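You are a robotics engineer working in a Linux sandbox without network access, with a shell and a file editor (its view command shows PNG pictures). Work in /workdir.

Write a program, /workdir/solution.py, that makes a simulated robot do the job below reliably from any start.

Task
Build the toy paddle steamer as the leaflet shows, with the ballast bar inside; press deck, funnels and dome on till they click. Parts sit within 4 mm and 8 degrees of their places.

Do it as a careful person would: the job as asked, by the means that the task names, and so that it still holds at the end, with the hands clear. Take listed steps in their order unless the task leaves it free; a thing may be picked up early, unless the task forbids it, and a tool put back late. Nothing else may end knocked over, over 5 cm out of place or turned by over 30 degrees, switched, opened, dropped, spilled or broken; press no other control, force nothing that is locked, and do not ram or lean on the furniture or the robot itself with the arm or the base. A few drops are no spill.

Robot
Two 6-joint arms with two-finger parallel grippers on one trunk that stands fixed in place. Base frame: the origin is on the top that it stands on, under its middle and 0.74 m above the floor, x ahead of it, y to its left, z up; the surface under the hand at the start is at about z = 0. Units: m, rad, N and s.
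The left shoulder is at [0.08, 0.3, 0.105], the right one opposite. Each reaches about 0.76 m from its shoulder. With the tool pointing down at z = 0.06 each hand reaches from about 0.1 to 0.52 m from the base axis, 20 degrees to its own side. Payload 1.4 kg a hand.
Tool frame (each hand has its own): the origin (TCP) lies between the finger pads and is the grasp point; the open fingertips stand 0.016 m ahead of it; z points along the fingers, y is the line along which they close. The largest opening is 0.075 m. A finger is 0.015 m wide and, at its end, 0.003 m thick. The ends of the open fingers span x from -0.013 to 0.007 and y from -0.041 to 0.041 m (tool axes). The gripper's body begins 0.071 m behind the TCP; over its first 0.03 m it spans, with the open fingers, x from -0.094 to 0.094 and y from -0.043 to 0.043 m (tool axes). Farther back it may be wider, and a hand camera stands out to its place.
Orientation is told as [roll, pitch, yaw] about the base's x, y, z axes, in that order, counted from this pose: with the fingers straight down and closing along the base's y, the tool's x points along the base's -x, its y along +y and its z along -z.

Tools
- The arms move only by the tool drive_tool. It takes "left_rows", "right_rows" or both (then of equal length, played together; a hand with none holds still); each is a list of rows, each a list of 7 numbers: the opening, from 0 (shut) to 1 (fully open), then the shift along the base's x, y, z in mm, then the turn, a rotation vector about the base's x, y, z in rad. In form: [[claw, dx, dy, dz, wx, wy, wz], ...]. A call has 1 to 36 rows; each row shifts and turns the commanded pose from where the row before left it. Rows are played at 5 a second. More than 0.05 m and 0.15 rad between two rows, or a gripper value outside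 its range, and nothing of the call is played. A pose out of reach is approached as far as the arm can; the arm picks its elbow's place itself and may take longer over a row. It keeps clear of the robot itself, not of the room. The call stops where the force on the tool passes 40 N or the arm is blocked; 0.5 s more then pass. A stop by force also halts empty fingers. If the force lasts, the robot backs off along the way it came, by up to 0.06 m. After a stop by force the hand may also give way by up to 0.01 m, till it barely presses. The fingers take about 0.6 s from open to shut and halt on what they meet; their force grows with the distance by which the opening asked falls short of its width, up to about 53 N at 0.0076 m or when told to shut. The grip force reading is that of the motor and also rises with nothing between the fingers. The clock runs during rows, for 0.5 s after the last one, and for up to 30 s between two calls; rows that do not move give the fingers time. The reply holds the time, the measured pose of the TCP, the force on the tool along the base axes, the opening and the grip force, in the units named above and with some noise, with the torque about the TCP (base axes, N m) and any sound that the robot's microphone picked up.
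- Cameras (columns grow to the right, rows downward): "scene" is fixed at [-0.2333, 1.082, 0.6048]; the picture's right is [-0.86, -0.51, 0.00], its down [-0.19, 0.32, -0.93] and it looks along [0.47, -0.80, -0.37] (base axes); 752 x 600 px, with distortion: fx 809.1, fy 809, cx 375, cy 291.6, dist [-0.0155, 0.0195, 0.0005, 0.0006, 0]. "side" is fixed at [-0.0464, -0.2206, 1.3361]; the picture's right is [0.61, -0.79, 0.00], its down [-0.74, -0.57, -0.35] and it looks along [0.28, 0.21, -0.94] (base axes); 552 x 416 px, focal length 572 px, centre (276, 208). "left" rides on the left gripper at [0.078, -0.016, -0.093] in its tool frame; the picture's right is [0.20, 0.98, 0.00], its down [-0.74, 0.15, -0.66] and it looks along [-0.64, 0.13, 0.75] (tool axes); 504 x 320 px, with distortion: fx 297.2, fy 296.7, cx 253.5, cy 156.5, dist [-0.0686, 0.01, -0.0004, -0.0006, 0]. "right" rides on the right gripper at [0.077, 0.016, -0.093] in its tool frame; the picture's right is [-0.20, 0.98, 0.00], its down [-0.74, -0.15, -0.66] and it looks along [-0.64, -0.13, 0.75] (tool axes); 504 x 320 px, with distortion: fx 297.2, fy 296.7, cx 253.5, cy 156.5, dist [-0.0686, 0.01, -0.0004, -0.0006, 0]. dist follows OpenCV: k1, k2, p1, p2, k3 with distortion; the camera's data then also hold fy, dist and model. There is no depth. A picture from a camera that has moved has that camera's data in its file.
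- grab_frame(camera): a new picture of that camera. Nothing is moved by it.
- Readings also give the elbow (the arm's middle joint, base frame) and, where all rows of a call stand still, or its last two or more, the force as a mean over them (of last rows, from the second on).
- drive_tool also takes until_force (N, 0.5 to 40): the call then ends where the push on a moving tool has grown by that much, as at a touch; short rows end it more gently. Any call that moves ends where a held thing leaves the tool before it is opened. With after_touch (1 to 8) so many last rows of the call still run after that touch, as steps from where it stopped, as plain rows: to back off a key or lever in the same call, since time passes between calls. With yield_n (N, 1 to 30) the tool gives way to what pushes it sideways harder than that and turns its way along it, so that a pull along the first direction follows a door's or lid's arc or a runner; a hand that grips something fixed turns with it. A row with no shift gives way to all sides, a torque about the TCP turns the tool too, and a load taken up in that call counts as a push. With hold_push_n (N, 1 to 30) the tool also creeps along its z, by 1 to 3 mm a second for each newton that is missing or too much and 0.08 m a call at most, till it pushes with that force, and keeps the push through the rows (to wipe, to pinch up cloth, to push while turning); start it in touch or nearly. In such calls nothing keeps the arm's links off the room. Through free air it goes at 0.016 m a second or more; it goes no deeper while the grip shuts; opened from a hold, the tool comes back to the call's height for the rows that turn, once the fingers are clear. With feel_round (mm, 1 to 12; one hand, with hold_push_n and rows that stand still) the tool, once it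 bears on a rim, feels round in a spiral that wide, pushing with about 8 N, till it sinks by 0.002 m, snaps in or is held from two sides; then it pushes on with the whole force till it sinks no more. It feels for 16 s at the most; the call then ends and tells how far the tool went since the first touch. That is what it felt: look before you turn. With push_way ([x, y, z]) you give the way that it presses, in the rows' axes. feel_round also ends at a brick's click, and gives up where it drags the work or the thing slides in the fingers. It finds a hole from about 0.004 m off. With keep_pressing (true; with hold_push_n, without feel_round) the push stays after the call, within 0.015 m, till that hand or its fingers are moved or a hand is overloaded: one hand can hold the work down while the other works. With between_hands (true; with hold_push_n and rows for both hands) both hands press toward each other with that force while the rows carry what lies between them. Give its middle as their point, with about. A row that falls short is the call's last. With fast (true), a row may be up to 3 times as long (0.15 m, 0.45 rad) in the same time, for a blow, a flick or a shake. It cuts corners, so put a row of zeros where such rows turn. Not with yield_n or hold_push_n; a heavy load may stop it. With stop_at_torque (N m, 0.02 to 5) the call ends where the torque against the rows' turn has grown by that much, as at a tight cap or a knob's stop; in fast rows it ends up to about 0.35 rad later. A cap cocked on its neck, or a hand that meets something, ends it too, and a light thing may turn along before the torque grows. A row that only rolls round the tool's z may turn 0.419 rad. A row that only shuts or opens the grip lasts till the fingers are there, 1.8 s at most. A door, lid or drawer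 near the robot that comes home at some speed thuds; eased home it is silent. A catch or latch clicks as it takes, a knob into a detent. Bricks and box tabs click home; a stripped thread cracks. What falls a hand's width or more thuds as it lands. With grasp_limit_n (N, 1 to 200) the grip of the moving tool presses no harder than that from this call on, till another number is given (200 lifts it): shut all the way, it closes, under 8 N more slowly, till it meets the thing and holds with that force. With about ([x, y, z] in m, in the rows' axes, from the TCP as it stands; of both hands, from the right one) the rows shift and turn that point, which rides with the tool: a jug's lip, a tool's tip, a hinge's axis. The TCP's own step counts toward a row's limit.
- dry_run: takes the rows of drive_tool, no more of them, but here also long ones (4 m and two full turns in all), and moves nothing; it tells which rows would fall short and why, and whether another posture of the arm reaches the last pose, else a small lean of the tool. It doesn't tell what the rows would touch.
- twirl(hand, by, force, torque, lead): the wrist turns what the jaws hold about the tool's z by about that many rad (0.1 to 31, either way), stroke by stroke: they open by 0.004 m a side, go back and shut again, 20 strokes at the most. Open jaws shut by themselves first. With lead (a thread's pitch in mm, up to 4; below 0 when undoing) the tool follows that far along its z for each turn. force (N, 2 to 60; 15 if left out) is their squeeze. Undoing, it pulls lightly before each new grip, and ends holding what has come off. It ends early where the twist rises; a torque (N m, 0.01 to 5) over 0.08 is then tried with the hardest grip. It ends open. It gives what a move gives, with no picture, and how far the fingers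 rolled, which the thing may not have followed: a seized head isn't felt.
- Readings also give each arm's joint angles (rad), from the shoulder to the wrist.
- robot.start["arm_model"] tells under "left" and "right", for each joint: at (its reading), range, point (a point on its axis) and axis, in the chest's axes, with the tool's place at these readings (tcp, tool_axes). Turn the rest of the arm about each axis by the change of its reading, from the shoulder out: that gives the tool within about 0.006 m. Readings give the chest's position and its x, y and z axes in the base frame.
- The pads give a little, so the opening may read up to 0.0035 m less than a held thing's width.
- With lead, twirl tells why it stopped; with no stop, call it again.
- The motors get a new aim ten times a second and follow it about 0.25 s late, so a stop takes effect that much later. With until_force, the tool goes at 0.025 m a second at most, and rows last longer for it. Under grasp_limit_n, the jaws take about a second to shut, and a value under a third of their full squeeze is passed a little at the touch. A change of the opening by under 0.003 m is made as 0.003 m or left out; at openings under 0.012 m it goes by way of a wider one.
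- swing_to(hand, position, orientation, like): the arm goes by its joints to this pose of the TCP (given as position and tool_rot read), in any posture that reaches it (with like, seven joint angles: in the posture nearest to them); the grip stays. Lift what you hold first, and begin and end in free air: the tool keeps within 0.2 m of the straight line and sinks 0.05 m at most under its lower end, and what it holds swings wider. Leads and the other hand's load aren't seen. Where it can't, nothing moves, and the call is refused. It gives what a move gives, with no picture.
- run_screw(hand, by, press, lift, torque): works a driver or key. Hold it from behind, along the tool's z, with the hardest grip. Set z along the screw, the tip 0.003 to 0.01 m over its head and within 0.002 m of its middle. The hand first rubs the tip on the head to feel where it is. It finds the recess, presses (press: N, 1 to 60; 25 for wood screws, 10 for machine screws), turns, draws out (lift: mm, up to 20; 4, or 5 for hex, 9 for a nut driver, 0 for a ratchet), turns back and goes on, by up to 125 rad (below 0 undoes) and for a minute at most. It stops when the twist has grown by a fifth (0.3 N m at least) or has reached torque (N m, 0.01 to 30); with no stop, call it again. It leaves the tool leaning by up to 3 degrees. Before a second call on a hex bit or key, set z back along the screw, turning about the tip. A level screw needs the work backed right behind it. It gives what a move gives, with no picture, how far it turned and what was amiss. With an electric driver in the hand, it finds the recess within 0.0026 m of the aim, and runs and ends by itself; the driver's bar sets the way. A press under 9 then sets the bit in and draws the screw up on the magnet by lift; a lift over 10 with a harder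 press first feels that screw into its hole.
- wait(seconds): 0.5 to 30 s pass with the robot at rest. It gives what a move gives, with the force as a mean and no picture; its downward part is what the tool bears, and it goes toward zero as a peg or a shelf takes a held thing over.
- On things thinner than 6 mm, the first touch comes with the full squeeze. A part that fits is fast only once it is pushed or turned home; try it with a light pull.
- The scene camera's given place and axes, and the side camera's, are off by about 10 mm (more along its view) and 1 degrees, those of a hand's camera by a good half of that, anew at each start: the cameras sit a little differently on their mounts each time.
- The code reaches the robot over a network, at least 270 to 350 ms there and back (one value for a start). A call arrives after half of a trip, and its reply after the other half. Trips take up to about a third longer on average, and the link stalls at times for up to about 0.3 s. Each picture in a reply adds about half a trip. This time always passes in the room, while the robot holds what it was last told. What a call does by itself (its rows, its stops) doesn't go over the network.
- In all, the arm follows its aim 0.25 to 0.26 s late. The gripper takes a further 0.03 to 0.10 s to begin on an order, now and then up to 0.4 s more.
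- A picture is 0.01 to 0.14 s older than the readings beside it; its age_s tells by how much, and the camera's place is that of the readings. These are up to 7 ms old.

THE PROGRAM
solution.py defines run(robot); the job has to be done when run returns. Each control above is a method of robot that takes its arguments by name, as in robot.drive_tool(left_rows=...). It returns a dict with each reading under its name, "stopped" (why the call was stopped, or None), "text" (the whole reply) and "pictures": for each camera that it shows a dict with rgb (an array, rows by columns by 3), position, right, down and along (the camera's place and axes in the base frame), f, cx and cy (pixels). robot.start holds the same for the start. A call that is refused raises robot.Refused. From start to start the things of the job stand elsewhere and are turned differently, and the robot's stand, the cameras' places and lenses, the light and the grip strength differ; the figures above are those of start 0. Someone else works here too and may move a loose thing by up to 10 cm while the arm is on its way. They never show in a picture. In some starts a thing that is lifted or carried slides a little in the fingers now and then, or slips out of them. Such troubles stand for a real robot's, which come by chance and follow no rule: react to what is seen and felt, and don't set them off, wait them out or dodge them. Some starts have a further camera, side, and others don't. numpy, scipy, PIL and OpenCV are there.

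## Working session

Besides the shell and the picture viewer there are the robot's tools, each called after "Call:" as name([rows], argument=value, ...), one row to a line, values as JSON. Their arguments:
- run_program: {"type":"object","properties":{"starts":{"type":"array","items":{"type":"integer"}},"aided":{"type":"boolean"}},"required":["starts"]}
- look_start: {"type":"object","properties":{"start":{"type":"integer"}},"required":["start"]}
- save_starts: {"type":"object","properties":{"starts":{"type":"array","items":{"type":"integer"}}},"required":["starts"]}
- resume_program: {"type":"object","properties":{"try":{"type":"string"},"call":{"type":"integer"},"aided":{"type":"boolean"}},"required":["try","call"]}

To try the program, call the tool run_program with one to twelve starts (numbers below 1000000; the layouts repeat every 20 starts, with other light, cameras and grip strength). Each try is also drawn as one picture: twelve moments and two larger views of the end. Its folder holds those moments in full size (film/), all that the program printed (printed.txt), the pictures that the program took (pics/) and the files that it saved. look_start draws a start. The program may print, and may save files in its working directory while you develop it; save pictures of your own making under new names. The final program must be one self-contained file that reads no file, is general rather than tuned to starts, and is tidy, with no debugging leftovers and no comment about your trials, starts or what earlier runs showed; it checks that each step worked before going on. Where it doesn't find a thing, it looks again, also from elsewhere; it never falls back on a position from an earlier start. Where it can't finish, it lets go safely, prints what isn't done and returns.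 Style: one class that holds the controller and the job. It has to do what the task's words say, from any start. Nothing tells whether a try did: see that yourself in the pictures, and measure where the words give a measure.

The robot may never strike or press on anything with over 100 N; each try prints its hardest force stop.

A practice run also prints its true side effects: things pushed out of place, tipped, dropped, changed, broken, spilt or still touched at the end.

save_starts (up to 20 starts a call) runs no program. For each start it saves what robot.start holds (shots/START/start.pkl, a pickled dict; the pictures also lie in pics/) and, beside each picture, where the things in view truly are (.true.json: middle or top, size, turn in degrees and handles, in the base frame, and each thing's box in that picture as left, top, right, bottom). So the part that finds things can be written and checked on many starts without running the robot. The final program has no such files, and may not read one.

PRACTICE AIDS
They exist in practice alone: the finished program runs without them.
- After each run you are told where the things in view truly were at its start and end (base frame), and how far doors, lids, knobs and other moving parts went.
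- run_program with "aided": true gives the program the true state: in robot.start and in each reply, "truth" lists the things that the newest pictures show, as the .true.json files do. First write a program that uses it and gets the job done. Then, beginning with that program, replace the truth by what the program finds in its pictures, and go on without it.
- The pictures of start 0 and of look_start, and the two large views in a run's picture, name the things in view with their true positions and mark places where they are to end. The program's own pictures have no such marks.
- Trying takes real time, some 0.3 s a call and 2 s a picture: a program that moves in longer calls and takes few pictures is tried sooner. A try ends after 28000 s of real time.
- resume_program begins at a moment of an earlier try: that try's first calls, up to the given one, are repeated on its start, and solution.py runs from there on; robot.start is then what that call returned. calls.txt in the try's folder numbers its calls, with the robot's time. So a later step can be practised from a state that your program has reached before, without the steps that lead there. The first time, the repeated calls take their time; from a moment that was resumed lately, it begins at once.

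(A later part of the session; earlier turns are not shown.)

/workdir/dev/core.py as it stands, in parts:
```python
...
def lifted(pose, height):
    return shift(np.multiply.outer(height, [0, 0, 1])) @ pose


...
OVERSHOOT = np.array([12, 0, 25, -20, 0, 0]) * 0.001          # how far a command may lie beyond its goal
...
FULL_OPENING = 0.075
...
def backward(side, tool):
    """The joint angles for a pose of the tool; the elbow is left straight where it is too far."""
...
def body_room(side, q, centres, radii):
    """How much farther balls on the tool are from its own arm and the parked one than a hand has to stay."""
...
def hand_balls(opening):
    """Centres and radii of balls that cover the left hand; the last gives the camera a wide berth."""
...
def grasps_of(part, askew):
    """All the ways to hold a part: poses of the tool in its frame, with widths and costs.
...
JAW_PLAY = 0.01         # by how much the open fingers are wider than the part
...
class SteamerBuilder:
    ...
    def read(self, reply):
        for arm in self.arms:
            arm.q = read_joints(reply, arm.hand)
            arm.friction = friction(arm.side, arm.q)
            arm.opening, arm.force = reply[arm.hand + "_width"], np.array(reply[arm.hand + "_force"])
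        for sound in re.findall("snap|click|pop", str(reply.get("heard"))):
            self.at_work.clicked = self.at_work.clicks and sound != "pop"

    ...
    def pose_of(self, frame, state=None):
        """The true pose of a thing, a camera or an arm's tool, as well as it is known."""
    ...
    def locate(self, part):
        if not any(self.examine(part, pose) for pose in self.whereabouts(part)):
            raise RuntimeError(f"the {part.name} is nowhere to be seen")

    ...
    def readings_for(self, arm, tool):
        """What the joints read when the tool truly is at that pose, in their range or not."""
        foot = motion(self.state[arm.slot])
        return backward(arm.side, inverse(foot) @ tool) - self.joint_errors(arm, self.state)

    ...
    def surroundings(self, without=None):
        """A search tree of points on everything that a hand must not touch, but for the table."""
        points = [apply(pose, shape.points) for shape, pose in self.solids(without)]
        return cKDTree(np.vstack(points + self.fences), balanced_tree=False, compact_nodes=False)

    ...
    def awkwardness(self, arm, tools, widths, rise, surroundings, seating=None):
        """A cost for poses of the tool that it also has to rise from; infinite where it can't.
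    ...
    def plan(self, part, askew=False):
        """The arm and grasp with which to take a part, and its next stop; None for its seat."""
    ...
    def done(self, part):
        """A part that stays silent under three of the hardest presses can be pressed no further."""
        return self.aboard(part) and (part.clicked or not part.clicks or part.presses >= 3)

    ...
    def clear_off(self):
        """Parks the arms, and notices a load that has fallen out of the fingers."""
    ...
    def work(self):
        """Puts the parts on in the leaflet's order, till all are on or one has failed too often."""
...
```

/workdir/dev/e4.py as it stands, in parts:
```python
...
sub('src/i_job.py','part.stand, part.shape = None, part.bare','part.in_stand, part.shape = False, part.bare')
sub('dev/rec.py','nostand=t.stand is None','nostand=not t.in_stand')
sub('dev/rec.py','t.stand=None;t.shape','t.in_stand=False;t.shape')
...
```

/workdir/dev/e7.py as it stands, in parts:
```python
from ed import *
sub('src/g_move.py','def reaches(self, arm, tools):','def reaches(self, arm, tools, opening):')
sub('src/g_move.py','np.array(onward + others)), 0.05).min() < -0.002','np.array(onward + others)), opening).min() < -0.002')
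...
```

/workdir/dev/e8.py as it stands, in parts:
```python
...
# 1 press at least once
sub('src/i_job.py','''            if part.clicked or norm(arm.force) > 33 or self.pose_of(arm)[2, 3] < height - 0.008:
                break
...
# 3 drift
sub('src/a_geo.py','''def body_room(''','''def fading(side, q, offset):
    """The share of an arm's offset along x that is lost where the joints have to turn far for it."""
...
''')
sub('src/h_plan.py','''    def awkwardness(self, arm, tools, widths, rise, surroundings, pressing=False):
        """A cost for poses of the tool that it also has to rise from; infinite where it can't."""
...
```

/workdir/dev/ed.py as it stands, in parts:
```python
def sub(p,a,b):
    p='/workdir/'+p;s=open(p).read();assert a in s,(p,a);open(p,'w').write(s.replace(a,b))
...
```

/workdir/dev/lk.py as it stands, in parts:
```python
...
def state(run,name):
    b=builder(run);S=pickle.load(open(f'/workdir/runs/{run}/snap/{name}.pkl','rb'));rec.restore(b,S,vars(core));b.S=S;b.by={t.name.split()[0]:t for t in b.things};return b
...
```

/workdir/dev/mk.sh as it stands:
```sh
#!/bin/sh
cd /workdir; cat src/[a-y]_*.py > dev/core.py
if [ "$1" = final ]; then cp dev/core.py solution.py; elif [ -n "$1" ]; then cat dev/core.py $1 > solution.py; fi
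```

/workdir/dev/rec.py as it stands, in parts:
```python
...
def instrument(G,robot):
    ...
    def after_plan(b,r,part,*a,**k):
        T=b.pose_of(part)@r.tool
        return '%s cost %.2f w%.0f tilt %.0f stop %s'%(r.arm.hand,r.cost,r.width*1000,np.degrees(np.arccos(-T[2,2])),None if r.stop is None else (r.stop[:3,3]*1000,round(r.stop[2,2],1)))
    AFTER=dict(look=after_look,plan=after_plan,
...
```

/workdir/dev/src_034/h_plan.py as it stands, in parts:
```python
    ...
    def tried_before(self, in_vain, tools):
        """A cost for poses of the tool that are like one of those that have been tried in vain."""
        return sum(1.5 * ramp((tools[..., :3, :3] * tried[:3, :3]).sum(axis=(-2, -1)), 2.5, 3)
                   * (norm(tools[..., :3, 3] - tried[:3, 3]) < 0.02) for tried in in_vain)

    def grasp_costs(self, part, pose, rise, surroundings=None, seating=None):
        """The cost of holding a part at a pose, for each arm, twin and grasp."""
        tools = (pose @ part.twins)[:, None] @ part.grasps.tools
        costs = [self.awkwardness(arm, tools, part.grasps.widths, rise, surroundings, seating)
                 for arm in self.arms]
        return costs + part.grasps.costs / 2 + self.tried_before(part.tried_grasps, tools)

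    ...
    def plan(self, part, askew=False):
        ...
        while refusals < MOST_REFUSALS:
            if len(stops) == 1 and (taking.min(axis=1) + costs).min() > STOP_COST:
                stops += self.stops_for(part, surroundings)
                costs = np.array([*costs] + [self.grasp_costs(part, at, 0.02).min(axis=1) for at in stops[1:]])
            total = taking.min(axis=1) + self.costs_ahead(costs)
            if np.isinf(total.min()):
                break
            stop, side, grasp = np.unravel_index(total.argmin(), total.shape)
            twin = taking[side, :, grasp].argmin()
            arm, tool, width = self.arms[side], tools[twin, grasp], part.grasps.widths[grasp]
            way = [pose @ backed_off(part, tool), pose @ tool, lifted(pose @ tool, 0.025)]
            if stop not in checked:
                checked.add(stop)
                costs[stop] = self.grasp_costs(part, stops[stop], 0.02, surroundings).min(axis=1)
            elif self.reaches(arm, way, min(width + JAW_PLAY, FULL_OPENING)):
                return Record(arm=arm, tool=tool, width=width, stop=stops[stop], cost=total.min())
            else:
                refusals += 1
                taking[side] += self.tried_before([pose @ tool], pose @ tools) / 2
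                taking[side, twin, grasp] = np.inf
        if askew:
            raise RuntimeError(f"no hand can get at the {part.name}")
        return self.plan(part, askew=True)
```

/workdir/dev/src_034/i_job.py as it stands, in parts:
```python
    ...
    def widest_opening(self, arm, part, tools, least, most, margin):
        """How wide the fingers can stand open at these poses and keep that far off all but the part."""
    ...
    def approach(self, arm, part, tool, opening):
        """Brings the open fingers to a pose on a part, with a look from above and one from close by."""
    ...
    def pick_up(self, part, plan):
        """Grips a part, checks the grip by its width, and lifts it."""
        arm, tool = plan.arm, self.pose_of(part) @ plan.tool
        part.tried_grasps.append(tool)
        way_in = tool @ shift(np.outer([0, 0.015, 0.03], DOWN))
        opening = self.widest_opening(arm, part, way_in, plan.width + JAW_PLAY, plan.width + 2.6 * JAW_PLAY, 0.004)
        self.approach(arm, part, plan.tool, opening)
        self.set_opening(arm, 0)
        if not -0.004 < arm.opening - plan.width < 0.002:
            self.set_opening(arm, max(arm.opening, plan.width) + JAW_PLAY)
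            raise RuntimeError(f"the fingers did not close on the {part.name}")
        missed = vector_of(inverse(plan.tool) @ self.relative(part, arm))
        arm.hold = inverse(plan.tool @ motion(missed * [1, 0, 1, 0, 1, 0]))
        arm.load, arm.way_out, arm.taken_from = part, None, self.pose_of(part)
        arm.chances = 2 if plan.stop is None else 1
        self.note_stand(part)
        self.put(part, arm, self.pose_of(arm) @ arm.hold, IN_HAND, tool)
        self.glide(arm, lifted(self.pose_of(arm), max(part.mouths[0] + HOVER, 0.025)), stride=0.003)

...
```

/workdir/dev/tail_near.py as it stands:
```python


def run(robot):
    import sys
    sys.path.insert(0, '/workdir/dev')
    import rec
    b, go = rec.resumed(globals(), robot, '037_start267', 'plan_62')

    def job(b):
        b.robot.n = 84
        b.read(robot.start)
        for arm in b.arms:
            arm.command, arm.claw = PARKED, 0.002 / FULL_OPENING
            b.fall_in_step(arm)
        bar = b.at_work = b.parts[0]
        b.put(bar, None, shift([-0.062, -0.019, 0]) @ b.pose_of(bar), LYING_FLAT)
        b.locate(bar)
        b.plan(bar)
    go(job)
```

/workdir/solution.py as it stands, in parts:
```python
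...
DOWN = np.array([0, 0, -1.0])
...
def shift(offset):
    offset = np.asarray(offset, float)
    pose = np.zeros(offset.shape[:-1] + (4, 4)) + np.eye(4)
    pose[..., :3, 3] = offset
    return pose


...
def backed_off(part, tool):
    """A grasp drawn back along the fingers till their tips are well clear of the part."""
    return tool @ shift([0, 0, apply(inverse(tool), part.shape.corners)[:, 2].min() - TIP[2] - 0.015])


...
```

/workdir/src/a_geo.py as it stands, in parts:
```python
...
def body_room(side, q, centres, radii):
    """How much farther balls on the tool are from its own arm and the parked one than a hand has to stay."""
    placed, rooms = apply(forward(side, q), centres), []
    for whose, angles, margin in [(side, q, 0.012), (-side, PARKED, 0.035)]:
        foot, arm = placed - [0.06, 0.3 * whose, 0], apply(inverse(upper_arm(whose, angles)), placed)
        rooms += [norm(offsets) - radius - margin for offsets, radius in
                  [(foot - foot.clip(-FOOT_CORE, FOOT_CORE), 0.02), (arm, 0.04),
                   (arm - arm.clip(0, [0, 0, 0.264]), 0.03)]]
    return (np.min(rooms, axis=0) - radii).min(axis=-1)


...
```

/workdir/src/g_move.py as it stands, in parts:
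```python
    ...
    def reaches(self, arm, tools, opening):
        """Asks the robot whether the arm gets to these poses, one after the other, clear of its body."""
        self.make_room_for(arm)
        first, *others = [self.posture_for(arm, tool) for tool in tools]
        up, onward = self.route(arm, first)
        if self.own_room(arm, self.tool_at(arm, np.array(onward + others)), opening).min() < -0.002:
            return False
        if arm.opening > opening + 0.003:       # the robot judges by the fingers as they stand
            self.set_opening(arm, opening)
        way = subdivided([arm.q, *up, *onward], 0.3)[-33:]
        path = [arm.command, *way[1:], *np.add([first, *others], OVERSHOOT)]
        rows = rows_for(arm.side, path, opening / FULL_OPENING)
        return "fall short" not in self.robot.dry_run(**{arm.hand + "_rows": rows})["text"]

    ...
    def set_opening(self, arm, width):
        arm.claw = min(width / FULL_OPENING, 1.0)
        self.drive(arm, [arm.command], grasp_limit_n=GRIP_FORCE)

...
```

Call:
run_program(starts=[267,74,75,273], aided=true)

```text
start 267: the program ran to its end; ended at 1457 s after 739 calls; force stops 0; side effects: none; picture: runs/042_start267/film.png
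truly, at the start (base frame, m): ballast bar middle [0.195, 0.387, 0.01], turned 99.0 degrees; paddle wheel middle [0.27, 0.229, 0.036], turned -90.0 degrees; toy cabin middle [0.474, 0.26, 0.023], turned 99.0 degrees; cabin roof middle [0.465, -0.17, 0.03], turned -90.0 degrees; toy wheelhouse middle [0.195, -0.179, 0.023], turned -169.0 degrees; toy lifebuoy middle [0.379, -0.338, 0.011], turned -13.0 degrees; toy barrel middle [0.292, -0.299, 0.022], turned 124.0 degrees; toy mast middle [0.275, -0.16, 0.049], turned -90.0 degrees; toy deck middle [0.201, 0.096, 0.038], turned -46.0 degrees; toy funnel middle [0.464, -0.02, 0.02], turned 169.0 degrees; toy funnel middle [0.334, -0.264, 0.02], turned -63.0 degrees; wheelhouse dome middle [0.503, -0.298, 0.018], turned 5.0 degrees; grey work board middle [0.365, 0.03, 0.02], turned -90.0 degrees; yellow t-shirt middle [0.324, 0.564, 0.032], its own corners (two of the hem, then the upper outer ends) [[0.235, 0.556, 0.002], [0.309, 0.569, 0.001], [0.368, 0.466, 0.001], [0.265, 0.64, 0.001]], the middle of its top edge [0.411, 0.541, 0.002], 22% lying open; toy hull middle [0.345, 0.031, 0.037], turned -90.0 degrees; paddle steamer leaflet middle [0.624, -0.035, 0.133], turned -90.0 degrees
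truly, at the end (base frame, m): ballast bar middle [0.342, 0.04, 0.023], turned 89.0 degrees; paddle wheel middle [0.342, 0.165, 0.043], turned -90.0 degrees; toy cabin middle [0.343, 0.035, 0.063], turned -90.0 degrees; cabin roof middle [0.343, 0.035, 0.088], turned -90.0 degrees; toy wheelhouse middle [0.343, 0.0, 0.105], turned 180.0 degrees; toy lifebuoy middle [0.343, 0.108, 0.054], turned 164.0 degrees; toy barrel middle [0.342, -0.034, 0.062], turned -101.0 degrees; toy mast middle [0.343, -0.078, 0.087], turned 74.0 degrees; toy deck middle [0.343, 0.04, 0.068], turned -90.0 degrees; toy funnel middle [0.343, 0.074, 0.108], turned -150.0 degrees; toy funnel middle [0.343, 0.034, 0.108], turned 163.0 degrees; wheelhouse dome middle [0.343, 0.0, 0.125], turned 35.0 degrees; yellow t-shirt middle [0.324, 0.564, 0.032], its own corners (two of the hem, then the upper outer ends) [[0.235, 0.556, 0.002], [0.309, 0.569, 0.001], [0.368, 0.466, 0.001], [0.265, 0.64, 0.001]], the middle of its top edge [0.411, 0.541, 0.002], 22% lying open
The steamer is built.
calls 739 real 2263 cpu 107 sim 1456.8 MB 342

start 74: the program ran to its end; ended at 1293 s after 685 calls; force stops 0; side effects: none; picture: runs/042_start74/film.png
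truly, at the start (base frame, m): ballast bar middle [0.208, 0.307, 0.015], turned 71.0 degrees; paddle wheel middle [0.27, 0.229, 0.036], turned -90.0 degrees; toy cabin middle [0.364, 0.347, 0.023], turned 1.0 degrees; cabin roof middle [0.465, -0.17, 0.03], turned -90.0 degrees; toy wheelhouse middle [0.349, -0.324, 0.028], turned -73.0 degrees; toy lifebuoy middle [0.212, -0.21, 0.013], turned 122.0 degrees; toy barrel middle [0.242, -0.278, 0.022], turned -147.0 degrees; toy mast middle [0.275, -0.16, 0.049], turned -90.0 degrees; toy deck middle [0.446, 0.206, 0.04], turned -100.0 degrees; toy funnel middle [0.498, -0.262, 0.02], turned 105.0 degrees; toy funnel middle [0.384, -0.161, 0.02], turned 75.0 degrees; wheelhouse dome middle [0.411, -0.272, 0.018], turned -166.0 degrees; grey work board middle [0.365, 0.03, 0.02], turned -90.0 degrees; paddle steamer leaflet middle [0.625, 0.103, 0.133], turned -90.0 degrees; yellow t-shirt middle [0.324, 0.564, 0.032], its own corners (two of the hem, then the upper outer ends) [[0.235, 0.556, 0.002], [0.309, 0.569, 0.001], [0.368, 0.466, 0.001], [0.265, 0.64, 0.001]], the middle of its top edge [0.411, 0.541, 0.002], 22% lying open; toy hull middle [0.345, 0.031, 0.037], turned -90.0 degrees
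truly, at the end (base frame, m): ballast bar middle [0.338, 0.04, 0.023], turned -89.0 degrees; paddle wheel middle [0.339, 0.164, 0.043], turned -89.0 degrees; toy cabin middle [0.338, 0.035, 0.063], turned -89.0 degrees; cabin roof middle [0.339, 0.035, 0.088], turned -90.0 degrees; toy wheelhouse middle [0.339, -0.002, 0.105], turned 91.0 degrees; toy lifebuoy middle [0.338, 0.109, 0.054], turned -33.0 degrees; toy barrel middle [0.34, -0.034, 0.062], turned -101.0 degrees; toy mast middle [0.341, -0.078, 0.087], turned 62.0 degrees; toy deck middle [0.339, 0.04, 0.068], turned -89.0 degrees; toy funnel middle [0.339, 0.034, 0.108], turned -42.0 degrees; toy funnel middle [0.338, 0.074, 0.108], turned -176.0 degrees; wheelhouse dome middle [0.339, -0.002, 0.125], turned -151.0 degrees; yellow t-shirt middle [0.324, 0.564, 0.032], its own corners (two of the hem, then the upper outer ends) [[0.235, 0.556, 0.002], [0.309, 0.569, 0.001], [0.368, 0.466, 0.001], [0.265, 0.64, 0.001]], the middle of its top edge [0.411, 0.541, 0.002], 22% lying open
The steamer is built.
calls 685 real 2106 cpu 95 sim 1292.4 MB 343

start 75: the program ran to its end; ended at 1540 s after 826 calls; force stops 0; side effects: none; picture: runs/042_start75/film.png
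truly, at the start (base frame, m): ballast bar middle [0.201, 0.202, 0.014], turned -17.0 degrees; paddle wheel middle [0.27, 0.129, 0.036], turned -90.0 degrees; toy cabin middle [0.33, 0.269, 0.023], turned -32.0 degrees; cabin roof middle [0.465, -0.27, 0.03], turned -90.0 degrees; toy wheelhouse middle [0.531, -0.416, 0.024], turned -121.0 degrees; toy lifebuoy middle [0.371, -0.437, 0.011], turned -166.0 degrees; toy barrel middle [0.2, -0.334, 0.013], turned 82.0 degrees; toy mast middle [0.275, -0.26, 0.049], turned -90.0 degrees; toy deck middle [0.465, 0.165, 0.04], turned -90.0 degrees; toy funnel middle [0.477, -0.149, 0.02], turned 141.0 degrees; toy funnel middle [0.339, -0.25, 0.02], turned -166.0 degrees; wheelhouse dome middle [0.28, -0.445, 0.014], turned -52.0 degrees; yellow t-shirt middle [0.324, 0.464, 0.032], its own corners (two of the hem, then the upper outer ends) [[0.235, 0.456, 0.002], [0.309, 0.469, 0.001], [0.368, 0.366, 0.001], [0.265, 0.54, 0.001]], the middle of its top edge [0.411, 0.441, 0.002], 22% lying open; toy hull middle [0.345, -0.069, 0.037], turned -90.0 degrees; grey work board middle [0.365, -0.07, 0.02], turned -90.0 degrees; paddle steamer leaflet middle [0.615, -0.07, 0.133], turned -90.0 degrees
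truly, at the end (base frame, m): ballast bar middle [0.341, -0.068, 0.023], turned 90.0 degrees; paddle wheel middle [0.341, 0.056, 0.043], turned -90.0 degrees; toy cabin middle [0.342, -0.073, 0.063], turned -90.0 degrees; cabin roof middle [0.342, -0.073, 0.088], turned -90.0 degrees; toy wheelhouse middle [0.341, -0.109, 0.105], turned -2.0 degrees; toy lifebuoy middle [0.342, 0.001, 0.054], turned 31.0 degrees; toy barrel middle [0.341, -0.142, 0.062], turned 126.0 degrees; toy mast middle [0.341, -0.186, 0.087], turned 150.0 degrees; toy deck middle [0.342, -0.068, 0.068], turned -90.0 degrees; toy funnel middle [0.342, -0.034, 0.108], turned 110.0 degrees; toy funnel middle [0.342, -0.074, 0.108], turned 145.0 degrees; wheelhouse dome middle [0.341, -0.109, 0.125], turned 126.0 degrees; yellow t-shirt middle [0.324, 0.464, 0.032], its own corners (two of the hem, then the upper outer ends) [[0.235, 0.456, 0.002], [0.309, 0.469, 0.001], [0.368, 0.366, 0.001], [0.265, 0.54, 0.001]], the middle of its top edge [0.411, 0.441, 0.002], 22% lying open; toy hull middle [0.342, -0.074, 0.037], turned -90.0 degrees
The steamer is built.
calls 826 real 2433 cpu 116 sim 1540.1 MB 332

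start 273: the program ran to its end; ended at 1651 s after 816 calls; force stops 0; side effects: none; picture: runs/042_start273/film.png
truly, at the start (base frame, m): ballast bar middle [0.263, 0.354, 0.017], turned -90.0 degrees; paddle wheel middle [0.27, 0.279, 0.036], turned -90.0 degrees; toy cabin middle [0.28, 0.437, 0.023], turned 177.0 degrees; cabin roof middle [0.465, -0.12, 0.03], turned -90.0 degrees; toy wheelhouse middle [0.202, -0.256, 0.025], turned 28.0 degrees; toy lifebuoy middle [0.321, -0.289, 0.011], turned 172.0 degrees; toy barrel middle [0.462, -0.313, 0.01], turned -174.0 degrees; toy mast middle [0.275, -0.11, 0.049], turned -90.0 degrees; toy deck middle [0.514, 0.403, 0.04], turned 8.0 degrees; toy funnel middle [0.424, 0.031, 0.02], turned 156.0 degrees; toy funnel middle [0.451, 0.139, 0.02], turned 157.0 degrees; wheelhouse dome middle [0.521, -0.224, 0.016], turned -81.0 degrees; grey work board middle [0.365, 0.08, 0.02], turned -90.0 degrees; toy hull middle [0.345, 0.081, 0.037], turned -90.0 degrees; paddle steamer leaflet middle [0.621, 0.07, 0.133], turned -91.0 degrees; yellow t-shirt middle [0.324, 0.614, 0.032], its own corners (two of the hem, then the upper outer ends) [[0.235, 0.606, 0.002], [0.309, 0.619, 0.001], [0.368, 0.516, 0.001], [0.265, 0.69, 0.001]], the middle of its top edge [0.411, 0.591, 0.002], 22% lying open
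truly, at the end (base frame, m): ballast bar middle [0.343, 0.09, 0.023], turned -91.0 degrees; paddle wheel middle [0.342, 0.215, 0.043], turned 90.0 degrees; toy cabin middle [0.343, 0.086, 0.063], turned -90.0 degrees; cabin roof middle [0.344, 0.086, 0.088], turned -89.0 degrees; toy wheelhouse middle [0.345, 0.05, 0.105], turned -180.0 degrees; toy lifebuoy middle [0.343, 0.16, 0.054], turned -20.0 degrees; toy mast middle [0.344, -0.027, 0.087], turned 61.0 degrees; toy deck middle [0.344, 0.091, 0.068], turned -90.0 degrees; toy funnel middle [0.344, 0.125, 0.108], turned -28.0 degrees; toy funnel middle [0.344, 0.085, 0.108], turned -151.0 degrees; wheelhouse dome middle [0.345, 0.05, 0.125], turned -3.0 degrees; yellow t-shirt middle [0.324, 0.614, 0.032], its own corners (two of the hem, then the upper outer ends) [[0.235, 0.606, 0.002], [0.309, 0.619, 0.001], [0.368, 0.516, 0.001], [0.265, 0.69, 0.001]], the middle of its top edge [0.411, 0.591, 0.002], 22% lying open; toy hull middle [0.344, 0.085, 0.037], turned -90.0 degrees; grey work board middle [0.365, 0.08, 0.02], turned -90.0 degrees
The steamer is built.
calls 816 real 2431 cpu 122 sim 1650.5 MB 344
```

```bash
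cd /workdir; for s in 267 74 75 273; do echo == $s; grep -c dry runs/042_start$s/log.txt; grep "EXC\|!!" runs/042_start$s/log.txt | grep -v click | cut -c1-200 | head; done; grep -v "look \|recognise" runs/042_start267/log.txt | head -40 | cut -c1-220; cat dev/lean.py | head -30
```

```text
== 267
0
   !! 247 None ['heard: snap']
   !! 483 None ['heard: snap']
   !! 564 None ['heard: snap']
   !! 663 None ['heard: snap']
== 74
0
   !! 193 None ['heard: snap']
   !! 445 None ['heard: snap']
   !! 495 None ['heard: snap']
   !! 601 None ['heard: snap']
== 75
0
   !! 213 None ['heard: snap']
   !! 492 None ['heard: snap']
   !! 657 None ['heard: snap']
   !! 752 None ['heard: snap']
== 273
0
   !! 194 None ['heard: snap']
   !! 503 None ['heard: snap']
   !! 578 None ['heard: snap']
   !! 731 None ['heard: snap']
> get_bearings #0 t=0
 find_boat #16 True [345.   33.7  37. ] y-91 t0 truth [345.  31.  37.] y-90 t0 est-true [0.  2.7 0. ] [2s]
 > survey #33 t=85
 > find_parts #56 t=148
> mount ballast bar #56 t=148
 > locate ballast bar #56 t=148
  examine ballast bar #62x6 True [194.1 388.9   7.4] y100 t95 truth [195. 387.  10.] y99 t90 est-true [-0.9  1.9 -2.6]
  set_opening left 0.026 #63 F[0.1 2.4 3.1] w26.4 g0
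 plan ballast bar #64x2 left cost 13.26 w16 tilt 6 stop (array([344. , 332. ,  18.1]), np.float64(0.0)) [2s]
 > pick_up ballast bar #64 t=183
  glide left #67 miss [ 0.9  0.1 -0.6  1.3  2.  -2.3] F[4.2 0.3 1.2] w42.0
  glide left #68 miss [ 0.3  0.4 -0.5 -3.8 -4.6  0.3] F[ 0.9 -0.7  2.9] w42.0
  line_up left 0.001 #71x2 miss [  0.8  -0.5  -0.3 -10.1  11.2  -0.4]
  set_opening left 0 #72 F[ 1.1  0.4 -0.3] w15.6 g55
  glide left #73 miss [-0.5 -0.4 -0.4  0.8  2.5 -1.4] F[-1.   0.7 -5.4] w15.6
 > carry left #73 t=201
 > set_down left #74 t=206
  glide left #76 miss [-0.   0.1 -1.1 -1.2 -1.3  1.5] F[-0.9 -1.8  0.3] w15.6
  sink left #79x3 False left 27.9 F[-5.5 -0.3  4.8] w15.6
  > let_go left #79 t=214
   set_opening left 0.0256 #81 F[-2.1  0.6 -1.2] w25.6 g0
   glide left #82 miss [-1.6 -0.3 -2.3 -1.6 15.4  0.4] F[-0.8 -0.1 -4.1] w25.6
> mount ballast bar #82 t=221
 > locate ballast bar #82 t=221
  examine ballast bar #88x6 True [339.2 328.7  18.2] y31 t90 truth [339. 330.  19.] y31 t90 est-true [ 0.2 -1.3 -0.8]
  set_opening left 0.07 #89 F[-6.9 -2.5 -2.5] w69.6 g0
 plan ballast bar #90x2 left cost 7.46 w60 tilt 30 stop (array([354. , 322. ,  20.1]), np.float64(0.9)) [2s]
 > pick_up ballast bar #90 t=233
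  glide left #93 miss [ 1.5  0.3  0.2  2.5 -0.9 -2.4] F[-4.  -3.4 -1. ] w74.6
  glide left #94 miss [ 0.4  1.7  0.4 -1.6  0.2  2.7] F[0.  1.8 3. ] w74.6
  line_up left 0.001 #100x5 miss [ -0.2   0.1  -0.3 -13.7  10.3  -1.7]
  set_opening left 0 #101 F[0.1 0.7 0.4] w59.6 g55
  glide left #102 miss [-0.   0.1  0.1  0.4 -0.8 -0.5] F[ 0.3 -0.8 -4.5] w59.6
 > carry left #102 t=256
 > set_down left #103 t=264
  glide left #105 miss [-0.3 -0.5  0.4  4.7 -7.  -2.1] F[ 2.1 -0.2  0.7] w59.6
  sink left #109x4 False left 27.3 F[-3.9 -0.6  3.9] w59.6
  > let_go left #109 t=274
   set_opening left 0.0696 #111 F[ 0.9  0.5 -1.1] w69.6 g0
   glide left #112 miss [-0.1 -1.9 -1.4 -4.1 -0.9 -1.3] F[ 1.2 -0.3 -3.4] w69.6
from lk import *
import re,glob
np.set_printoptions(precision=0,suppress=True,linewidth=170)
for f in sorted(glob.glob('../runs/0[23]*/log.txt')):
    run=f.split('/')[2];txt=open(f).read()
    if run<'023':continue
    ms=list(re.finditer(r"!! (\d+) .*the (left|right) ([a-z ]+) leant on ([a-z ]+), up to (\d+)",txt))
    if not ms:continue
    C={c[0]:c for c in pickle.load(open(f.replace('log.txt','calls.pkl'),'rb'))}
    for m in ms[:3]:
        n=int(m[1]);hand=m[2];q=np.delete(C[n][3][hand+'_joint angles'],2);T=forward(SIDES[hand],q)
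        ctx=re.findall(r'> (\w+ [a-z ]*)',txt[:m.start()])[-1]
        print(run[:3],run[9:],n,hand,m[3],m[4],m[5],ctx,'tcp',T[:3,3]*1000,'wrist',point_of(T,[-0.044,0,-0.1655])*1000,'rear',point_of(T,[-0.094,0,-0.075])*1000,'cam',point_of(T,[.078,0,-.093])*1000,'q',np.round(q,2).tolist(),'F',np.array(C[n][3][hand+'_force']))
```

```bash
cd /workdir && python - <<'EOF'
s=open('dev/tail_near.py').read()
s=s.replace('''        b.locate(bar)
        b.plan(bar)
''','''        b.undone = lambda: [p for p in b.parts[:1] if not b.done(p)]
        b.work()
        b.clear_off()
''')
open('dev/tail_near.py','w').write(s)
EOF
sh dev/mk.sh dev/tail_near.py
```

```text
(no output)
```

Call:
resume_program(try="036_start267", call=84, aided=true)

```text
start 267: the program ran to its end; ended at 950 s after 284 calls; force stops 0; side effects: none; picture: runs/043_start267/film.png
truly, at the start (base frame, m): ballast bar middle [0.195, 0.387, 0.01], turned 99.0 degrees; paddle wheel middle [0.27, 0.229, 0.036], turned -90.0 degrees; toy cabin middle [0.474, 0.26, 0.023], turned 99.0 degrees; cabin roof middle [0.465, -0.17, 0.03], turned -90.0 degrees; toy wheelhouse middle [0.195, -0.179, 0.023], turned -169.0 degrees; toy lifebuoy middle [0.379, -0.338, 0.011], turned -13.0 degrees; toy barrel middle [0.292, -0.299, 0.022], turned 124.0 degrees; toy mast middle [0.275, -0.16, 0.049], turned -90.0 degrees; toy deck middle [0.201, 0.096, 0.038], turned -46.0 degrees; toy funnel middle [0.464, -0.02, 0.02], turned 169.0 degrees; toy funnel middle [0.334, -0.264, 0.02], turned -63.0 degrees; wheelhouse dome middle [0.503, -0.298, 0.018], turned 5.0 degrees; grey work board middle [0.365, 0.03, 0.02], turned -90.0 degrees; yellow t-shirt middle [0.324, 0.564, 0.032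], its own corners (two of the hem, then the upper outer ends) [[0.235, 0.556, 0.002], [0.309, 0.569, 0.001], [0.368, 0.466, 0.001], [0.265, 0.64, 0.001]], the middle of its top edge [0.411, 0.541, 0.002], 22% lying open; toy hull middle [0.345, 0.031, 0.037], turned -90.0 degrees; paddle steamer leaflet middle [0.624, -0.035, 0.133], turned -90.0 degrees
truly, at the end (base frame, m): ballast bar middle [0.343, 0.038, 0.023], turned 90.0 degrees; paddle wheel middle [0.27, 0.229, 0.036], turned -90.0 degrees; toy cabin middle [0.474, 0.26, 0.023], turned 99.0 degrees; cabin roof middle [0.465, -0.17, 0.03], turned -90.0 degrees; toy wheelhouse middle [0.195, -0.179, 0.023], turned -169.0 degrees; toy lifebuoy middle [0.379, -0.338, 0.011], turned -14.0 degrees; toy barrel middle [0.292, -0.299, 0.022], turned 124.0 degrees; toy mast middle [0.275, -0.16, 0.049], turned -90.0 degrees; toy deck middle [0.201, 0.096, 0.038], turned -46.0 degrees; toy funnel middle [0.461, -0.021, 0.02], turned -164.0 degrees; toy funnel middle [0.333, -0.265, 0.02], turned -131.0 degrees; wheelhouse dome middle [0.503, -0.298, 0.018], turned 5.0 degrees; yellow t-shirt middle [0.324, 0.564, 0.032], its own corners (two of the hem, then the upper outer ends) [[0.235, 0.556, 0.002], [0.309, 0.569, 0.001], [0.368, 0.466, 0.001], [0.265, 0.64, 0.001]], the middle of its top edge [0.411, 0.541, 0.002], 22% lying open
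Mishap: no hand can get at the ballast bar
Mishap: no hand can get at the ballast bar
Mishap: no hand can get at the ballast bar
Mishap: no hand can get at the ballast bar
Mishap: no hand can get at the ballast bar
calls 368 real 835 cpu 122 sim 950.0 MB 349
```

```bash
cd /workdir && grep -v "look \|recognise" runs/043_start267/log.txt | cut -c1-170 | awk '{k=$1} k=="dry"&&p=="dry"{n++;next} {if(n)print "   (+"n" dry)";n=0;print;p=k}' | head -80
```

```text
> fall_in_step left #84 t=0
> fall_in_step right #85 t=238
> mount ballast bar #86 t=240
 > locate ballast bar #86 t=240
  examine ballast bar #92x6 True [132.3 367.5   9.2] y99 t90 truth [133. 368.  10.] y99 t90 est-true [-0.7 -0.5 -0.8]
   EXC plan ballast bar RuntimeError('no hand can get at the ballast bar')
> recover #92 t=251
 > clear_off #92 t=251
 > locate ballast bar #94 t=266
  examine ballast bar #100x6 True [131.8 369.4   9. ] y98 t90 truth [133. 368.  10.] y99 t90 est-true [-1.2  1.4 -1. ]
 > check_boat #100 t=272
> mount ballast bar #115 t=310
 > locate ballast bar #115 t=310
  examine ballast bar #122x7 True [131.1 369.8   9.1] y98 t90 truth [133. 368.  10.] y99 t90 est-true [-1.9  1.8 -0.9]
   EXC plan ballast bar RuntimeError('no hand can get at the ballast bar')
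> recover #122 t=320
 > clear_off #122 t=320
 > locate ballast bar #124 t=334
  examine ballast bar #130x6 True [131.2 369.9   9.1] y98 t90 truth [133. 368.  10.] y99 t90 est-true [-1.8  1.9 -0.9]
 > check_boat #130 t=341
 > survey #145 t=380
 > find_parts #168 t=443
> mount ballast bar #168 t=443
 > locate ballast bar #168 t=443
  examine ballast bar #174x6 True [132.  369.    9.1] y98 t90 truth [133. 368.  10.] y99 t90 est-true [-1.   1.  -0.9]
   EXC plan ballast bar RuntimeError('no hand can get at the ballast bar')
> recover #174 t=476
 > clear_off #174 t=476
 > locate ballast bar #176 t=491
  examine ballast bar #182x6 True [131.7 369.5   9.1] y98 t90 truth [133. 368.  10.] y99 t90 est-true [-1.3  1.5 -0.9]
 > check_boat #182 t=497
> mount ballast bar #197 t=534
 > locate ballast bar #197 t=534
  examine ballast bar #204x7 True [132.1 369.7   9. ] y98 t90 truth [133. 368.  10.] y99 t90 est-true [-0.9  1.7 -1. ]
   EXC plan ballast bar RuntimeError('no hand can get at the ballast bar')
> recover #204 t=544
 > clear_off #204 t=544
 > locate ballast bar #206 t=560
  examine ballast bar #212x6 True [132.  369.6   9. ] y98 t90 truth [133. 368.  10.] y99 t90 est-true [-1.   1.6 -1. ]
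 > check_boat #212 t=566
> mount ballast bar #226 t=600
 > locate ballast bar #226 t=600
  examine ballast bar #232x6 True [132.7 369.5   9. ] y98 t90 truth [133. 368.  10.] y99 t90 est-true [-0.3  1.5 -1. ]
   EXC plan ballast bar RuntimeError('no hand can get at the ballast bar')
> recover #232 t=610
 > clear_off #232 t=610
 > locate ballast bar #234 t=625
  examine ballast bar #240x6 True [131.8 369.8   9.1] y98 t90 truth [133. 368.  10.] y99 t90 est-true [-1.2  1.8 -0.9]
 > check_boat #240 t=631
 > survey #256 t=672
 > find_parts #278 t=729
> mount ballast bar #278 t=729
 > locate ballast bar #278 t=729
  examine ballast bar #284x6 True [135.7 367.   12.9] y98 t78 truth [133. 368.  10.] y99 t90 est-true [ 2.7 -1.   2.9]
  plan ballast bar #285 left cost 11.13 w62 tilt 30 stop (array([244. , 352. ,  20.1]), np.float64(0.9)) [8s]
 plan ballast bar #285 left cost 11.13 w62 tilt 30 stop (array([244. , 352. ,  20.1]), np.float64(0.9)) [10s]
 > pick_up ballast bar #285 t=761
  glide left #288 miss [-0.3  0.5  1.2  1.5 -9.5 -2.3] F[-4.5 -1.1 -0.6] w71.6
  glide left #289 miss [-0.5 -0.3  0.5  2.4 -4.4 -4.8] F[-0.1  1.4  2.6] w71.6
  line_up left 0.001 #298x8 miss [  1.5   1.3   2.1  -8.5  25.6 -11.4]
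  set_opening left 0 #299 F[3.9 2.3 3.6] w61.2 g55
  glide left #300 miss [ 0.3 -0.9 -2.1 -6.9  4.   1.8] F[-0.2  0.4 -4.8] w60.4
 > carry left #300 t=805
 > set_down left #301 t=813
  glide left #303 miss [-0.3  0.5 -1.3  9.5  6.  -9.9] F[ 0.1 -3.2  4.9] w60.4
  sink left #305x2 False left 35.4 F[-5.8 -0.8  8.2] w60.4
  > let_go left #305 t=819
   set_opening left 0.0704 #307 F[0.4 0.1 1. ] w70.4 g0
   glide left #308 miss [ 0.3 -1.  -0.7  1.1 -5.1 -0.9] F[-0.3  2.8 -3.9] w70.4
> mount ballast bar #308 t=825
 > locate ballast bar #308 t=825
  examine ballast bar #314x6 True [243.3 345.3  17.9] y-3 t178 truth [242. 345.  17.] y177 t180 est-true [1.3 0.3 0.9]
  set_opening left 0.03 #315 F[ 1.6 -1.6  2.6] w30.4 g0
 plan ballast bar #316x2 left cost 0.71 w20 tilt 2 stop None
 > pick_up ballast bar #316 t=838
  glide left #319 miss [-1.3  0.1 -0.1 -3.9 -1.4 -3.9] F[-5.2  1.1 -2.4] w46.0
  glide left #320 miss [-0.3 -0.1 -0.5  2.6 -5.5 -2.2] F[ 0.7 -1.5  3.3] w46.0
  line_up left 0.001 #324x3 miss [ -0.3  -0.5  -0.5  26.2  10.1 -10.1]
  set_opening left 0 #325 F[-0.4 -1.1  0.5] w19.6 g55
  glide left #326 miss [-1.5 -0.6 -1.1  1.   5.  -2.3] F[ 0.   0.2 -4.8] w19.6
```

```bash
cd /workdir/dev && export OMP_NUM_THREADS=1 && cat > nr.py <<'EOF'
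from lk import *
np.set_printoptions(precision=2,suppress=True,linewidth=200)
b=state('043_start267','plan_92')
p=b.by['ballast'];arm=b.arms[0];S=b.surroundings(p)
p.grasps=g=grasps_of(p,True)
tools=((b.pose_of(p)@p.twins)[:,None]@g.tools)
own=b.own_room
b.own_room=lambda arm,tools,opening:np.full(tools.shape[:-2],0.1)
c=b.awkwardness(arm,tools,g.widths,0.02,S)+g.costs/2
out=[]
for i,j in zip(*np.nonzero(np.isfinite(c))):
    T=tools[i,j];o=min(g.widths[j]+JAW_PLAY,FULL_OPENING);ce,r=hand_balls(o);h=ce[:-1],r[:-1]
    Ts=lifted(T,[0,0.02,0.05]);q=b.readings_for(arm,Ts)
    out.append((round(body_room(1,q+OVERSHOOT,*h).min()*1000,1),round(body_room(1,q,*h).min()*1000,1),round(body_room(1,backward(1,Ts),*h).min()*1000+4,1),round(c[i,j],1),g.widths[j],tuple(T[:3,2].round(2)),tuple(T[:3,0].round(2))))
for o in sorted(set(out),reverse=True)[:60:3]:print(*[np.array(x) for x in o])
EOF
python nr.py
```

```text
-1.9 1.4 8.7 0.9 0.018000000000000002 [-0.22 -0.03 -0.98] [ 0.16 -0.99 -0.  ]
-2.3 0.7 8.2 4.6 0.018000000000000002 [-0.24  0.13 -0.96] [ 0.15 -0.97 -0.17]
-2.8 0.3 8.6 1.6 0.018000000000000002 [-0.22 -0.03 -0.98] [ 0.16 -0.99 -0.  ]
-3.2 -0.3 8.2 1.0 0.018000000000000002 [-0.19 -0.2  -0.96] [ 0.15 -0.97  0.17]
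-3.7 -1.1 7.8 1.4 0.018000000000000002 [-0.19 -0.2  -0.96] [ 0.15 -0.97  0.17]
-4.3 -1.7 7.3 2.0 0.018000000000000002 [-0.16 -0.36 -0.92] [ 0.15 -0.93  0.34]
-6.3 -3.0 0.4 0.9 0.06 [-0.49 -0.08 -0.87] [-0.86 -0.14  0.5 ]
-9.6 -6.5 1.0 1.9 0.018000000000000002 [-0.22 -0.03 -0.98] [ 0.16 -0.99 -0.  ]
-9.8 -6.8 0.9 1.6 0.018000000000000002 [-0.22 -0.03 -0.98] [ 0.16 -0.99 -0.  ]
-11.7 -8.6 -1.7 2.4 0.018000000000000002 [-0.27  0.3  -0.92] [ 0.15 -0.93 -0.34]
-11.9 -8.7 -2.0 2.7 0.018000000000000002 [-0.27  0.3  -0.92] [ 0.15 -0.93 -0.34]
-12.7 -10.0 -0.2 16.3 0.016 [ 0.05 -0.34 -0.94] [ 0.15 -0.93  0.34]
-13.1 -10.2 -1.8 1.8 0.016 [ 0.03 -0.17 -0.98] [ 0.15 -0.97  0.17]
-14.1 -10.6 -1.5 24.5 0.016 [ 0.05 -0.34 -0.94] [ 0.15 -0.93  0.34]
-14.5 -10.9 -3.0 1.7 0.016 [ 0.03 -0.17 -0.98] [ 0.15 -0.97  0.17]
-15.0 -12.2 -4.2 0.2 0.016 [ 0.  0. -1.] [ 0.16 -0.99 -0.  ]
-15.2 -11.9 -10.5 3.4 0.018000000000000002 [-0.29  0.45 -0.84] [-0.14  0.85  0.5 ]
-15.9 -12.2 -4.6 2.2 0.016 [ 0.05 -0.34 -0.94] [ 0.15 -0.93  0.34]
-16.2 -13.5 -6.3 1.9 0.018000000000000002 [-0.24  0.13 -0.96] [ 0.15 -0.97 -0.17]
-17.2 -13.8 -11.3 1.1 0.018000000000000002 [-0.29  0.45 -0.84] [-0.14  0.85  0.5 ]
```

```bash
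cd /workdir/dev && python - <<'EOF'
from ed import *
sub('src/a_geo.py','FOOT_CORE), 0.02)','FOOT_CORE), 0.016)')
EOF
cd ..; sh dev/mk.sh dev/tail_near.py
```

```text
(no output)
```

Call:
resume_program(try="036_start267", call=84, aided=true)

```text
start 267: the program ran to its end; ended at 501 s after 126 calls; force stops 0; side effects: none; picture: runs/044_start267/film.png
truly, at the start (base frame, m): ballast bar middle [0.195, 0.387, 0.01], turned 99.0 degrees; paddle wheel middle [0.27, 0.229, 0.036], turned -90.0 degrees; toy cabin middle [0.474, 0.26, 0.023], turned 99.0 degrees; cabin roof middle [0.465, -0.17, 0.03], turned -90.0 degrees; toy wheelhouse middle [0.195, -0.179, 0.023], turned -169.0 degrees; toy lifebuoy middle [0.379, -0.338, 0.011], turned -13.0 degrees; toy barrel middle [0.292, -0.299, 0.022], turned 124.0 degrees; toy mast middle [0.275, -0.16, 0.049], turned -90.0 degrees; toy deck middle [0.201, 0.096, 0.038], turned -46.0 degrees; toy funnel middle [0.464, -0.02, 0.02], turned 169.0 degrees; toy funnel middle [0.334, -0.264, 0.02], turned -63.0 degrees; wheelhouse dome middle [0.503, -0.298, 0.018], turned 5.0 degrees; grey work board middle [0.365, 0.03, 0.02], turned -90.0 degrees; yellow t-shirt middle [0.324, 0.564, 0.032], its own corners (two of the hem, then the upper outer ends) [[0.235, 0.556, 0.002], [0.309, 0.569, 0.001], [0.368, 0.466, 0.001], [0.265, 0.64, 0.001]], the middle of its top edge [0.411, 0.541, 0.002], 22% lying open; toy hull middle [0.345, 0.031, 0.037], turned -90.0 degrees; paddle steamer leaflet middle [0.624, -0.035, 0.133], turned -90.0 degrees
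truly, at the end (base frame, m): ballast bar middle [0.343, 0.037, 0.023], turned -90.0 degrees; paddle wheel middle [0.27, 0.229, 0.036], turned -90.0 degrees; toy cabin middle [0.474, 0.26, 0.023], turned 99.0 degrees; cabin roof middle [0.465, -0.17, 0.03], turned -90.0 degrees; toy wheelhouse middle [0.195, -0.179, 0.023], turned -169.0 degrees; toy lifebuoy middle [0.379, -0.338, 0.011], turned -14.0 degrees; toy barrel middle [0.292, -0.299, 0.022], turned 124.0 degrees; toy mast middle [0.275, -0.16, 0.049], turned -90.0 degrees; toy deck middle [0.201, 0.096, 0.038], turned -46.0 degrees; toy funnel middle [0.461, -0.021, 0.02], turned -164.0 degrees; toy funnel middle [0.333, -0.265, 0.02], turned -131.0 degrees; wheelhouse dome middle [0.503, -0.298, 0.018], turned 5.0 degrees; yellow t-shirt middle [0.324, 0.564, 0.032], its own corners (two of the hem, then the upper outer ends) [[0.235, 0.556, 0.002], [0.309, 0.569, 0.001], [0.368, 0.466, 0.001], [0.265, 0.64, 0.001]], the middle of its top edge [0.411, 0.541, 0.002], 22% lying open
calls 210 real 445 cpu 23 sim 500.4 MB 210
```

```bash
cd /workdir && grep -v "look \|recognise" runs/044_start267/log.txt | cut -c1-190 | awk '{k=$1} k=="dry"&&p=="dry"{n++;next} {if(n)print "   (+"n" dry)";n=0;print;p=k}' | head -40
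```

```text
> fall_in_step left #84 t=0
> fall_in_step right #85 t=239
> mount ballast bar #86 t=240
 > locate ballast bar #86 t=240
  examine ballast bar #92x6 True [132.2 367.7   9.2] y99 t90 truth [133. 368.  10.] y99 t90 est-true [-0.8 -0.3 -0.8]
   set_opening left 0.028 #93 F[-0.5  2.   2.1] w27.8 g0
  plan ballast bar #94x2 left cost 15.21 w18 tilt 16 stop (array([244. , 322. ,  18.1]), np.float64(0.0)) [7s]
 plan ballast bar #94x2 left cost 15.21 w18 tilt 16 stop (array([244. , 322. ,  18.1]), np.float64(0.0)) [9s]
 > pick_up ballast bar #94 t=263
  glide left #97 miss [-0.3 -0.4  0.7 -2.5 -2.   0.1] F[-0.7 -3.3 -3.2] w27.8
  glide left #98 miss [-0.6  0.8  2.1  0.2 -1.9  0.1] F[1.8 0.  2.9] w27.8
  line_up left 0.001 #102x3 miss [  0.4   0.6   0.2 -27.2  14.3   4.1]
  set_opening left 0 #103 F[ 0.5  0.3 -0.2] w15.6 g55
  glide left #104 miss [ 0.6 -0.4  1.8 -9.8  5.2  4. ] F[-0.7 -0.5 -4. ] w15.6
 > carry left #104 t=282
 > set_down left #105 t=286
  glide left #107 miss [ 0.9 -0.6  2.4  4.1 -9.4 -4.1] F[-1.2 -1.1  0.4] w15.6
  sink left #111x4 False left 32.3 F[-1.1 -0.1  6.6] w15.6
  > let_go left #111 t=296
   set_opening left 0.0256 #113 F[-0.2  0.1 -1. ] w25.6 g0
   glide left #114 miss [-0.3  0.9  2.6 -3.4 10.9  4.7] F[-1.3  1.6 -3.4] w25.6
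> mount ballast bar #114 t=302
 > locate ballast bar #114 t=302
  examine ballast bar #121x7 True [237.3 324.8  20.6] y29 t89 truth [238. 324.  19.] y29 t90 est-true [-0.7  0.8  1.6]
  set_opening left 0.07 #122 F[-0.1 -0.6  2.2] w70.0 g0
 plan ballast bar #123x2 left cost 7.16 w60 tilt 41 stop (array([354. , 322. ,  20.1]), np.float64(0.9)) [2s]
 > pick_up ballast bar #123 t=317
  glide left #127 miss [ 0.4 -1.   1.8  1.4 -1.6  0.1] F[0.7 0.3 1.8] w75.0
  glide left #128 miss [-0.4  0.   2.2  4.1 -2.2  3.3] F[-2.1  3.   2.2] w75.0
  line_up left 0.001 #137x8 miss [  0.1   0.7   1.5 -28.5 -15.7   4.9]
  set_opening left 0 #138 F[-1.4 -1.8  0.1] w59.6 g56
  glide left #139 miss [ 0.4 -0.3  1.9 -5.4  7.4 -2. ] F[-0.9  0.7 -4.8] w59.6
 > carry left #139 t=350
 > set_down left #140 t=356
  glide left #142 miss [ 0.9  0.7 -0.9  4.1  2.7 -0. ] F[-1.   1.4  1.6] w59.6
  sink left #145x3 False left 27.8 F[-5.5 -0.7  3.8] w59.6
  > let_go left #145 t=364
   set_opening left 0.0696 #147 F[ 0.1  0.4 -2.8] w69.6 g0
   glide left #148 miss [-0.2  1.2  2.   3.9  4.2  6.8] F[ 0.6  1.4 -3.1] w69.6
> mount ballast bar #148 t=370
```

```bash
cd /workdir/dev && python - <<'EOF'
from ed import *
sub('src/g_move.py','''        if arm.opening > opening + 0.003:       # the robot judges by the fingers as they stand
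            self.set_opening(arm, opening)
''','')
sub('src/h_plan.py','''            twin = taking[side, :, grasp].argmin()
            arm, tool, width = self.arms[side], tools[twin, grasp], part.grasps.widths[grasp]
            way = [pose @ backed_off(part, tool), pose @ tool, lifted(pose @ tool, 0.025)]
            if stop not in checked:
                checked.add(stop)
                costs[stop] = self.grasp_costs(part, stops[stop], 0.02, surroundings).min(axis=1)
            elif self.reaches(arm, way, min(width + JAW_PLAY, FULL_OPENING)):
                return Record(arm=arm, tool=tool, width=width, stop=stops[stop], cost=total.min())
            else:
                refusals += 1
                taking[side] += self.tried_before([pose @ tool], pose @ tools) / 2
                taking[side, twin, grasp] = np.inf
''','''            if stop not in checked:
                checked.add(stop)
                costs[stop] = self.grasp_costs(part, stops[stop], 0.02, surroundings).min(axis=1)
                continue
            twin = taking[side, :, grasp].argmin()
            arm, tool, width = self.arms[side], tools[twin, grasp], part.grasps.widths[grasp]
            way_in = pose @ tool @ shift(np.outer([0, 0.015, 0.03], DOWN))
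            opening = self.widest_opening(arm, part, way_in, width + JAW_PLAY, width + 2.6 * JAW_PLAY, 0.004)
            self.set_opening(arm, opening)      # the robot judges a way by the fingers as they stand
            if self.reaches(arm, [pose @ backed_off(part, tool), *lifted(pose @ tool, [0, 0.025])], opening):
                return Record(arm=arm, tool=tool, width=width, opening=opening, stop=stops[stop])
            refusals += 1
            taking[side] += self.tried_before([pose @ tool], pose @ tools) / 2
            taking[side, twin, grasp] = np.inf
''')
sub('src/i_job.py','''        way_in = tool @ shift(np.outer([0, 0.015, 0.03], DOWN))
        opening = self.widest_opening(arm, part, way_in, plan.width + JAW_PLAY, plan.width + 2.6 * JAW_PLAY, 0.004)
        self.approach(arm, part, plan.tool, opening)
''','''        self.approach(arm, part, plan.tool, plan.opening)
''')
sub('dev/rec.py',"'%s cost %.2f w%.0f tilt %.0f stop %s'%(r.arm.hand,r.cost,","'%s open %.0f w%.0f tilt %.0f stop %s'%(r.arm.hand,r.opening*1000,")
EOF
cd ..; grep -n "\.cost\b" src/*.py; sh dev/mk.sh final; python dev/tidy.py; diff dev/solution_036.py solution.py; sh dev/mk.sh dev/tail_near.py
```

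```text
src/c_kit.py:64:            found += [(tool, hold.width, hold.cost + cost, hold.seats) for tool in tools[free]]
unused def run
unused def __init__
attrs never read {'members'}
undefined set()
2298 lines; longest 115 ; >115: 0
['SteamerBuilder']
['print(f"Mishap: {trouble}")', 'print(f"Giving up: {trouble}")', 'print("Not on, or not heard to click: " + ", ".join(left) if left else "The steamer is built.")']
129a130
> FOOT_CORE = np.array([12, 77, 45]) * MM                   # half the size of the box inside an arm's rounded foot
179,181d179
<     def off_axis(points, length):
<         return norm(points - np.clip(points[..., 2:], 0, length) * [0, 0, 1])
< 
185,186c183,185
<         rooms += [distances - radius - margin for distances, radius in
<                   [(off_axis(foot, 0.06), 0.06), (norm(arm), 0.042), (off_axis(arm, 0.264), 0.03)]]
---
>         rooms += [norm(offsets) - radius - margin for offsets, radius in
>                   [(foot - foot.clip(-FOOT_CORE, FOOT_CORE), 0.016), (arm, 0.04),
>                    (arm - arm.clip(0, [0, 0, 0.264]), 0.03)]]
1870,1872d1868
<             twin = taking[side, :, grasp].argmin()
<             arm, tool, width = self.arms[side], tools[twin, grasp], part.grasps.widths[grasp]
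<             way = [pose @ backed_off(part, tool), pose @ tool, lifted(pose @ tool, 0.025)]
1876,1881c1872,1882
<             elif self.reaches(arm, way, min(width + JAW_PLAY, FULL_OPENING)):
<                 return Record(arm=arm, tool=tool, width=width, stop=stops[stop], cost=total.min())
<             else:
<                 refusals += 1
<                 taking[side] += self.tried_before([pose @ tool], pose @ tools) / 2
<                 taking[side, twin, grasp] = np.inf
---
>                 continue
>             twin = taking[side, :, grasp].argmin()
>             arm, tool, width = self.arms[side], tools[twin, grasp], part.grasps.widths[grasp]
>             way_in = pose @ tool @ shift(np.outer([0, 0.015, 0.03], DOWN))
>             opening = self.widest_opening(arm, part, way_in, width + JAW_PLAY, width + 2.6 * JAW_PLAY, 0.004)
>             self.set_opening(arm, opening)      # the robot judges a way by the fingers as they stand
>             if self.reaches(arm, [pose @ backed_off(part, tool), *lifted(pose @ tool, [0, 0.025])], opening):
>                 return Record(arm=arm, tool=tool, width=width, opening=opening, stop=stops[stop])
>             refusals += 1
>             taking[side] += self.tried_before([pose @ tool], pose @ tools) / 2
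>             taking[side, twin, grasp] = np.inf
1930,1932c1931
<         way_in = tool @ shift(np.outer([0, 0.015, 0.03], DOWN))
<         opening = self.widest_opening(arm, part, way_in, plan.width + JAW_PLAY, plan.width + 2.6 * JAW_PLAY, 0.004)
<         self.approach(arm, part, plan.tool, opening)
---
>         self.approach(arm, part, plan.tool, plan.opening)
```

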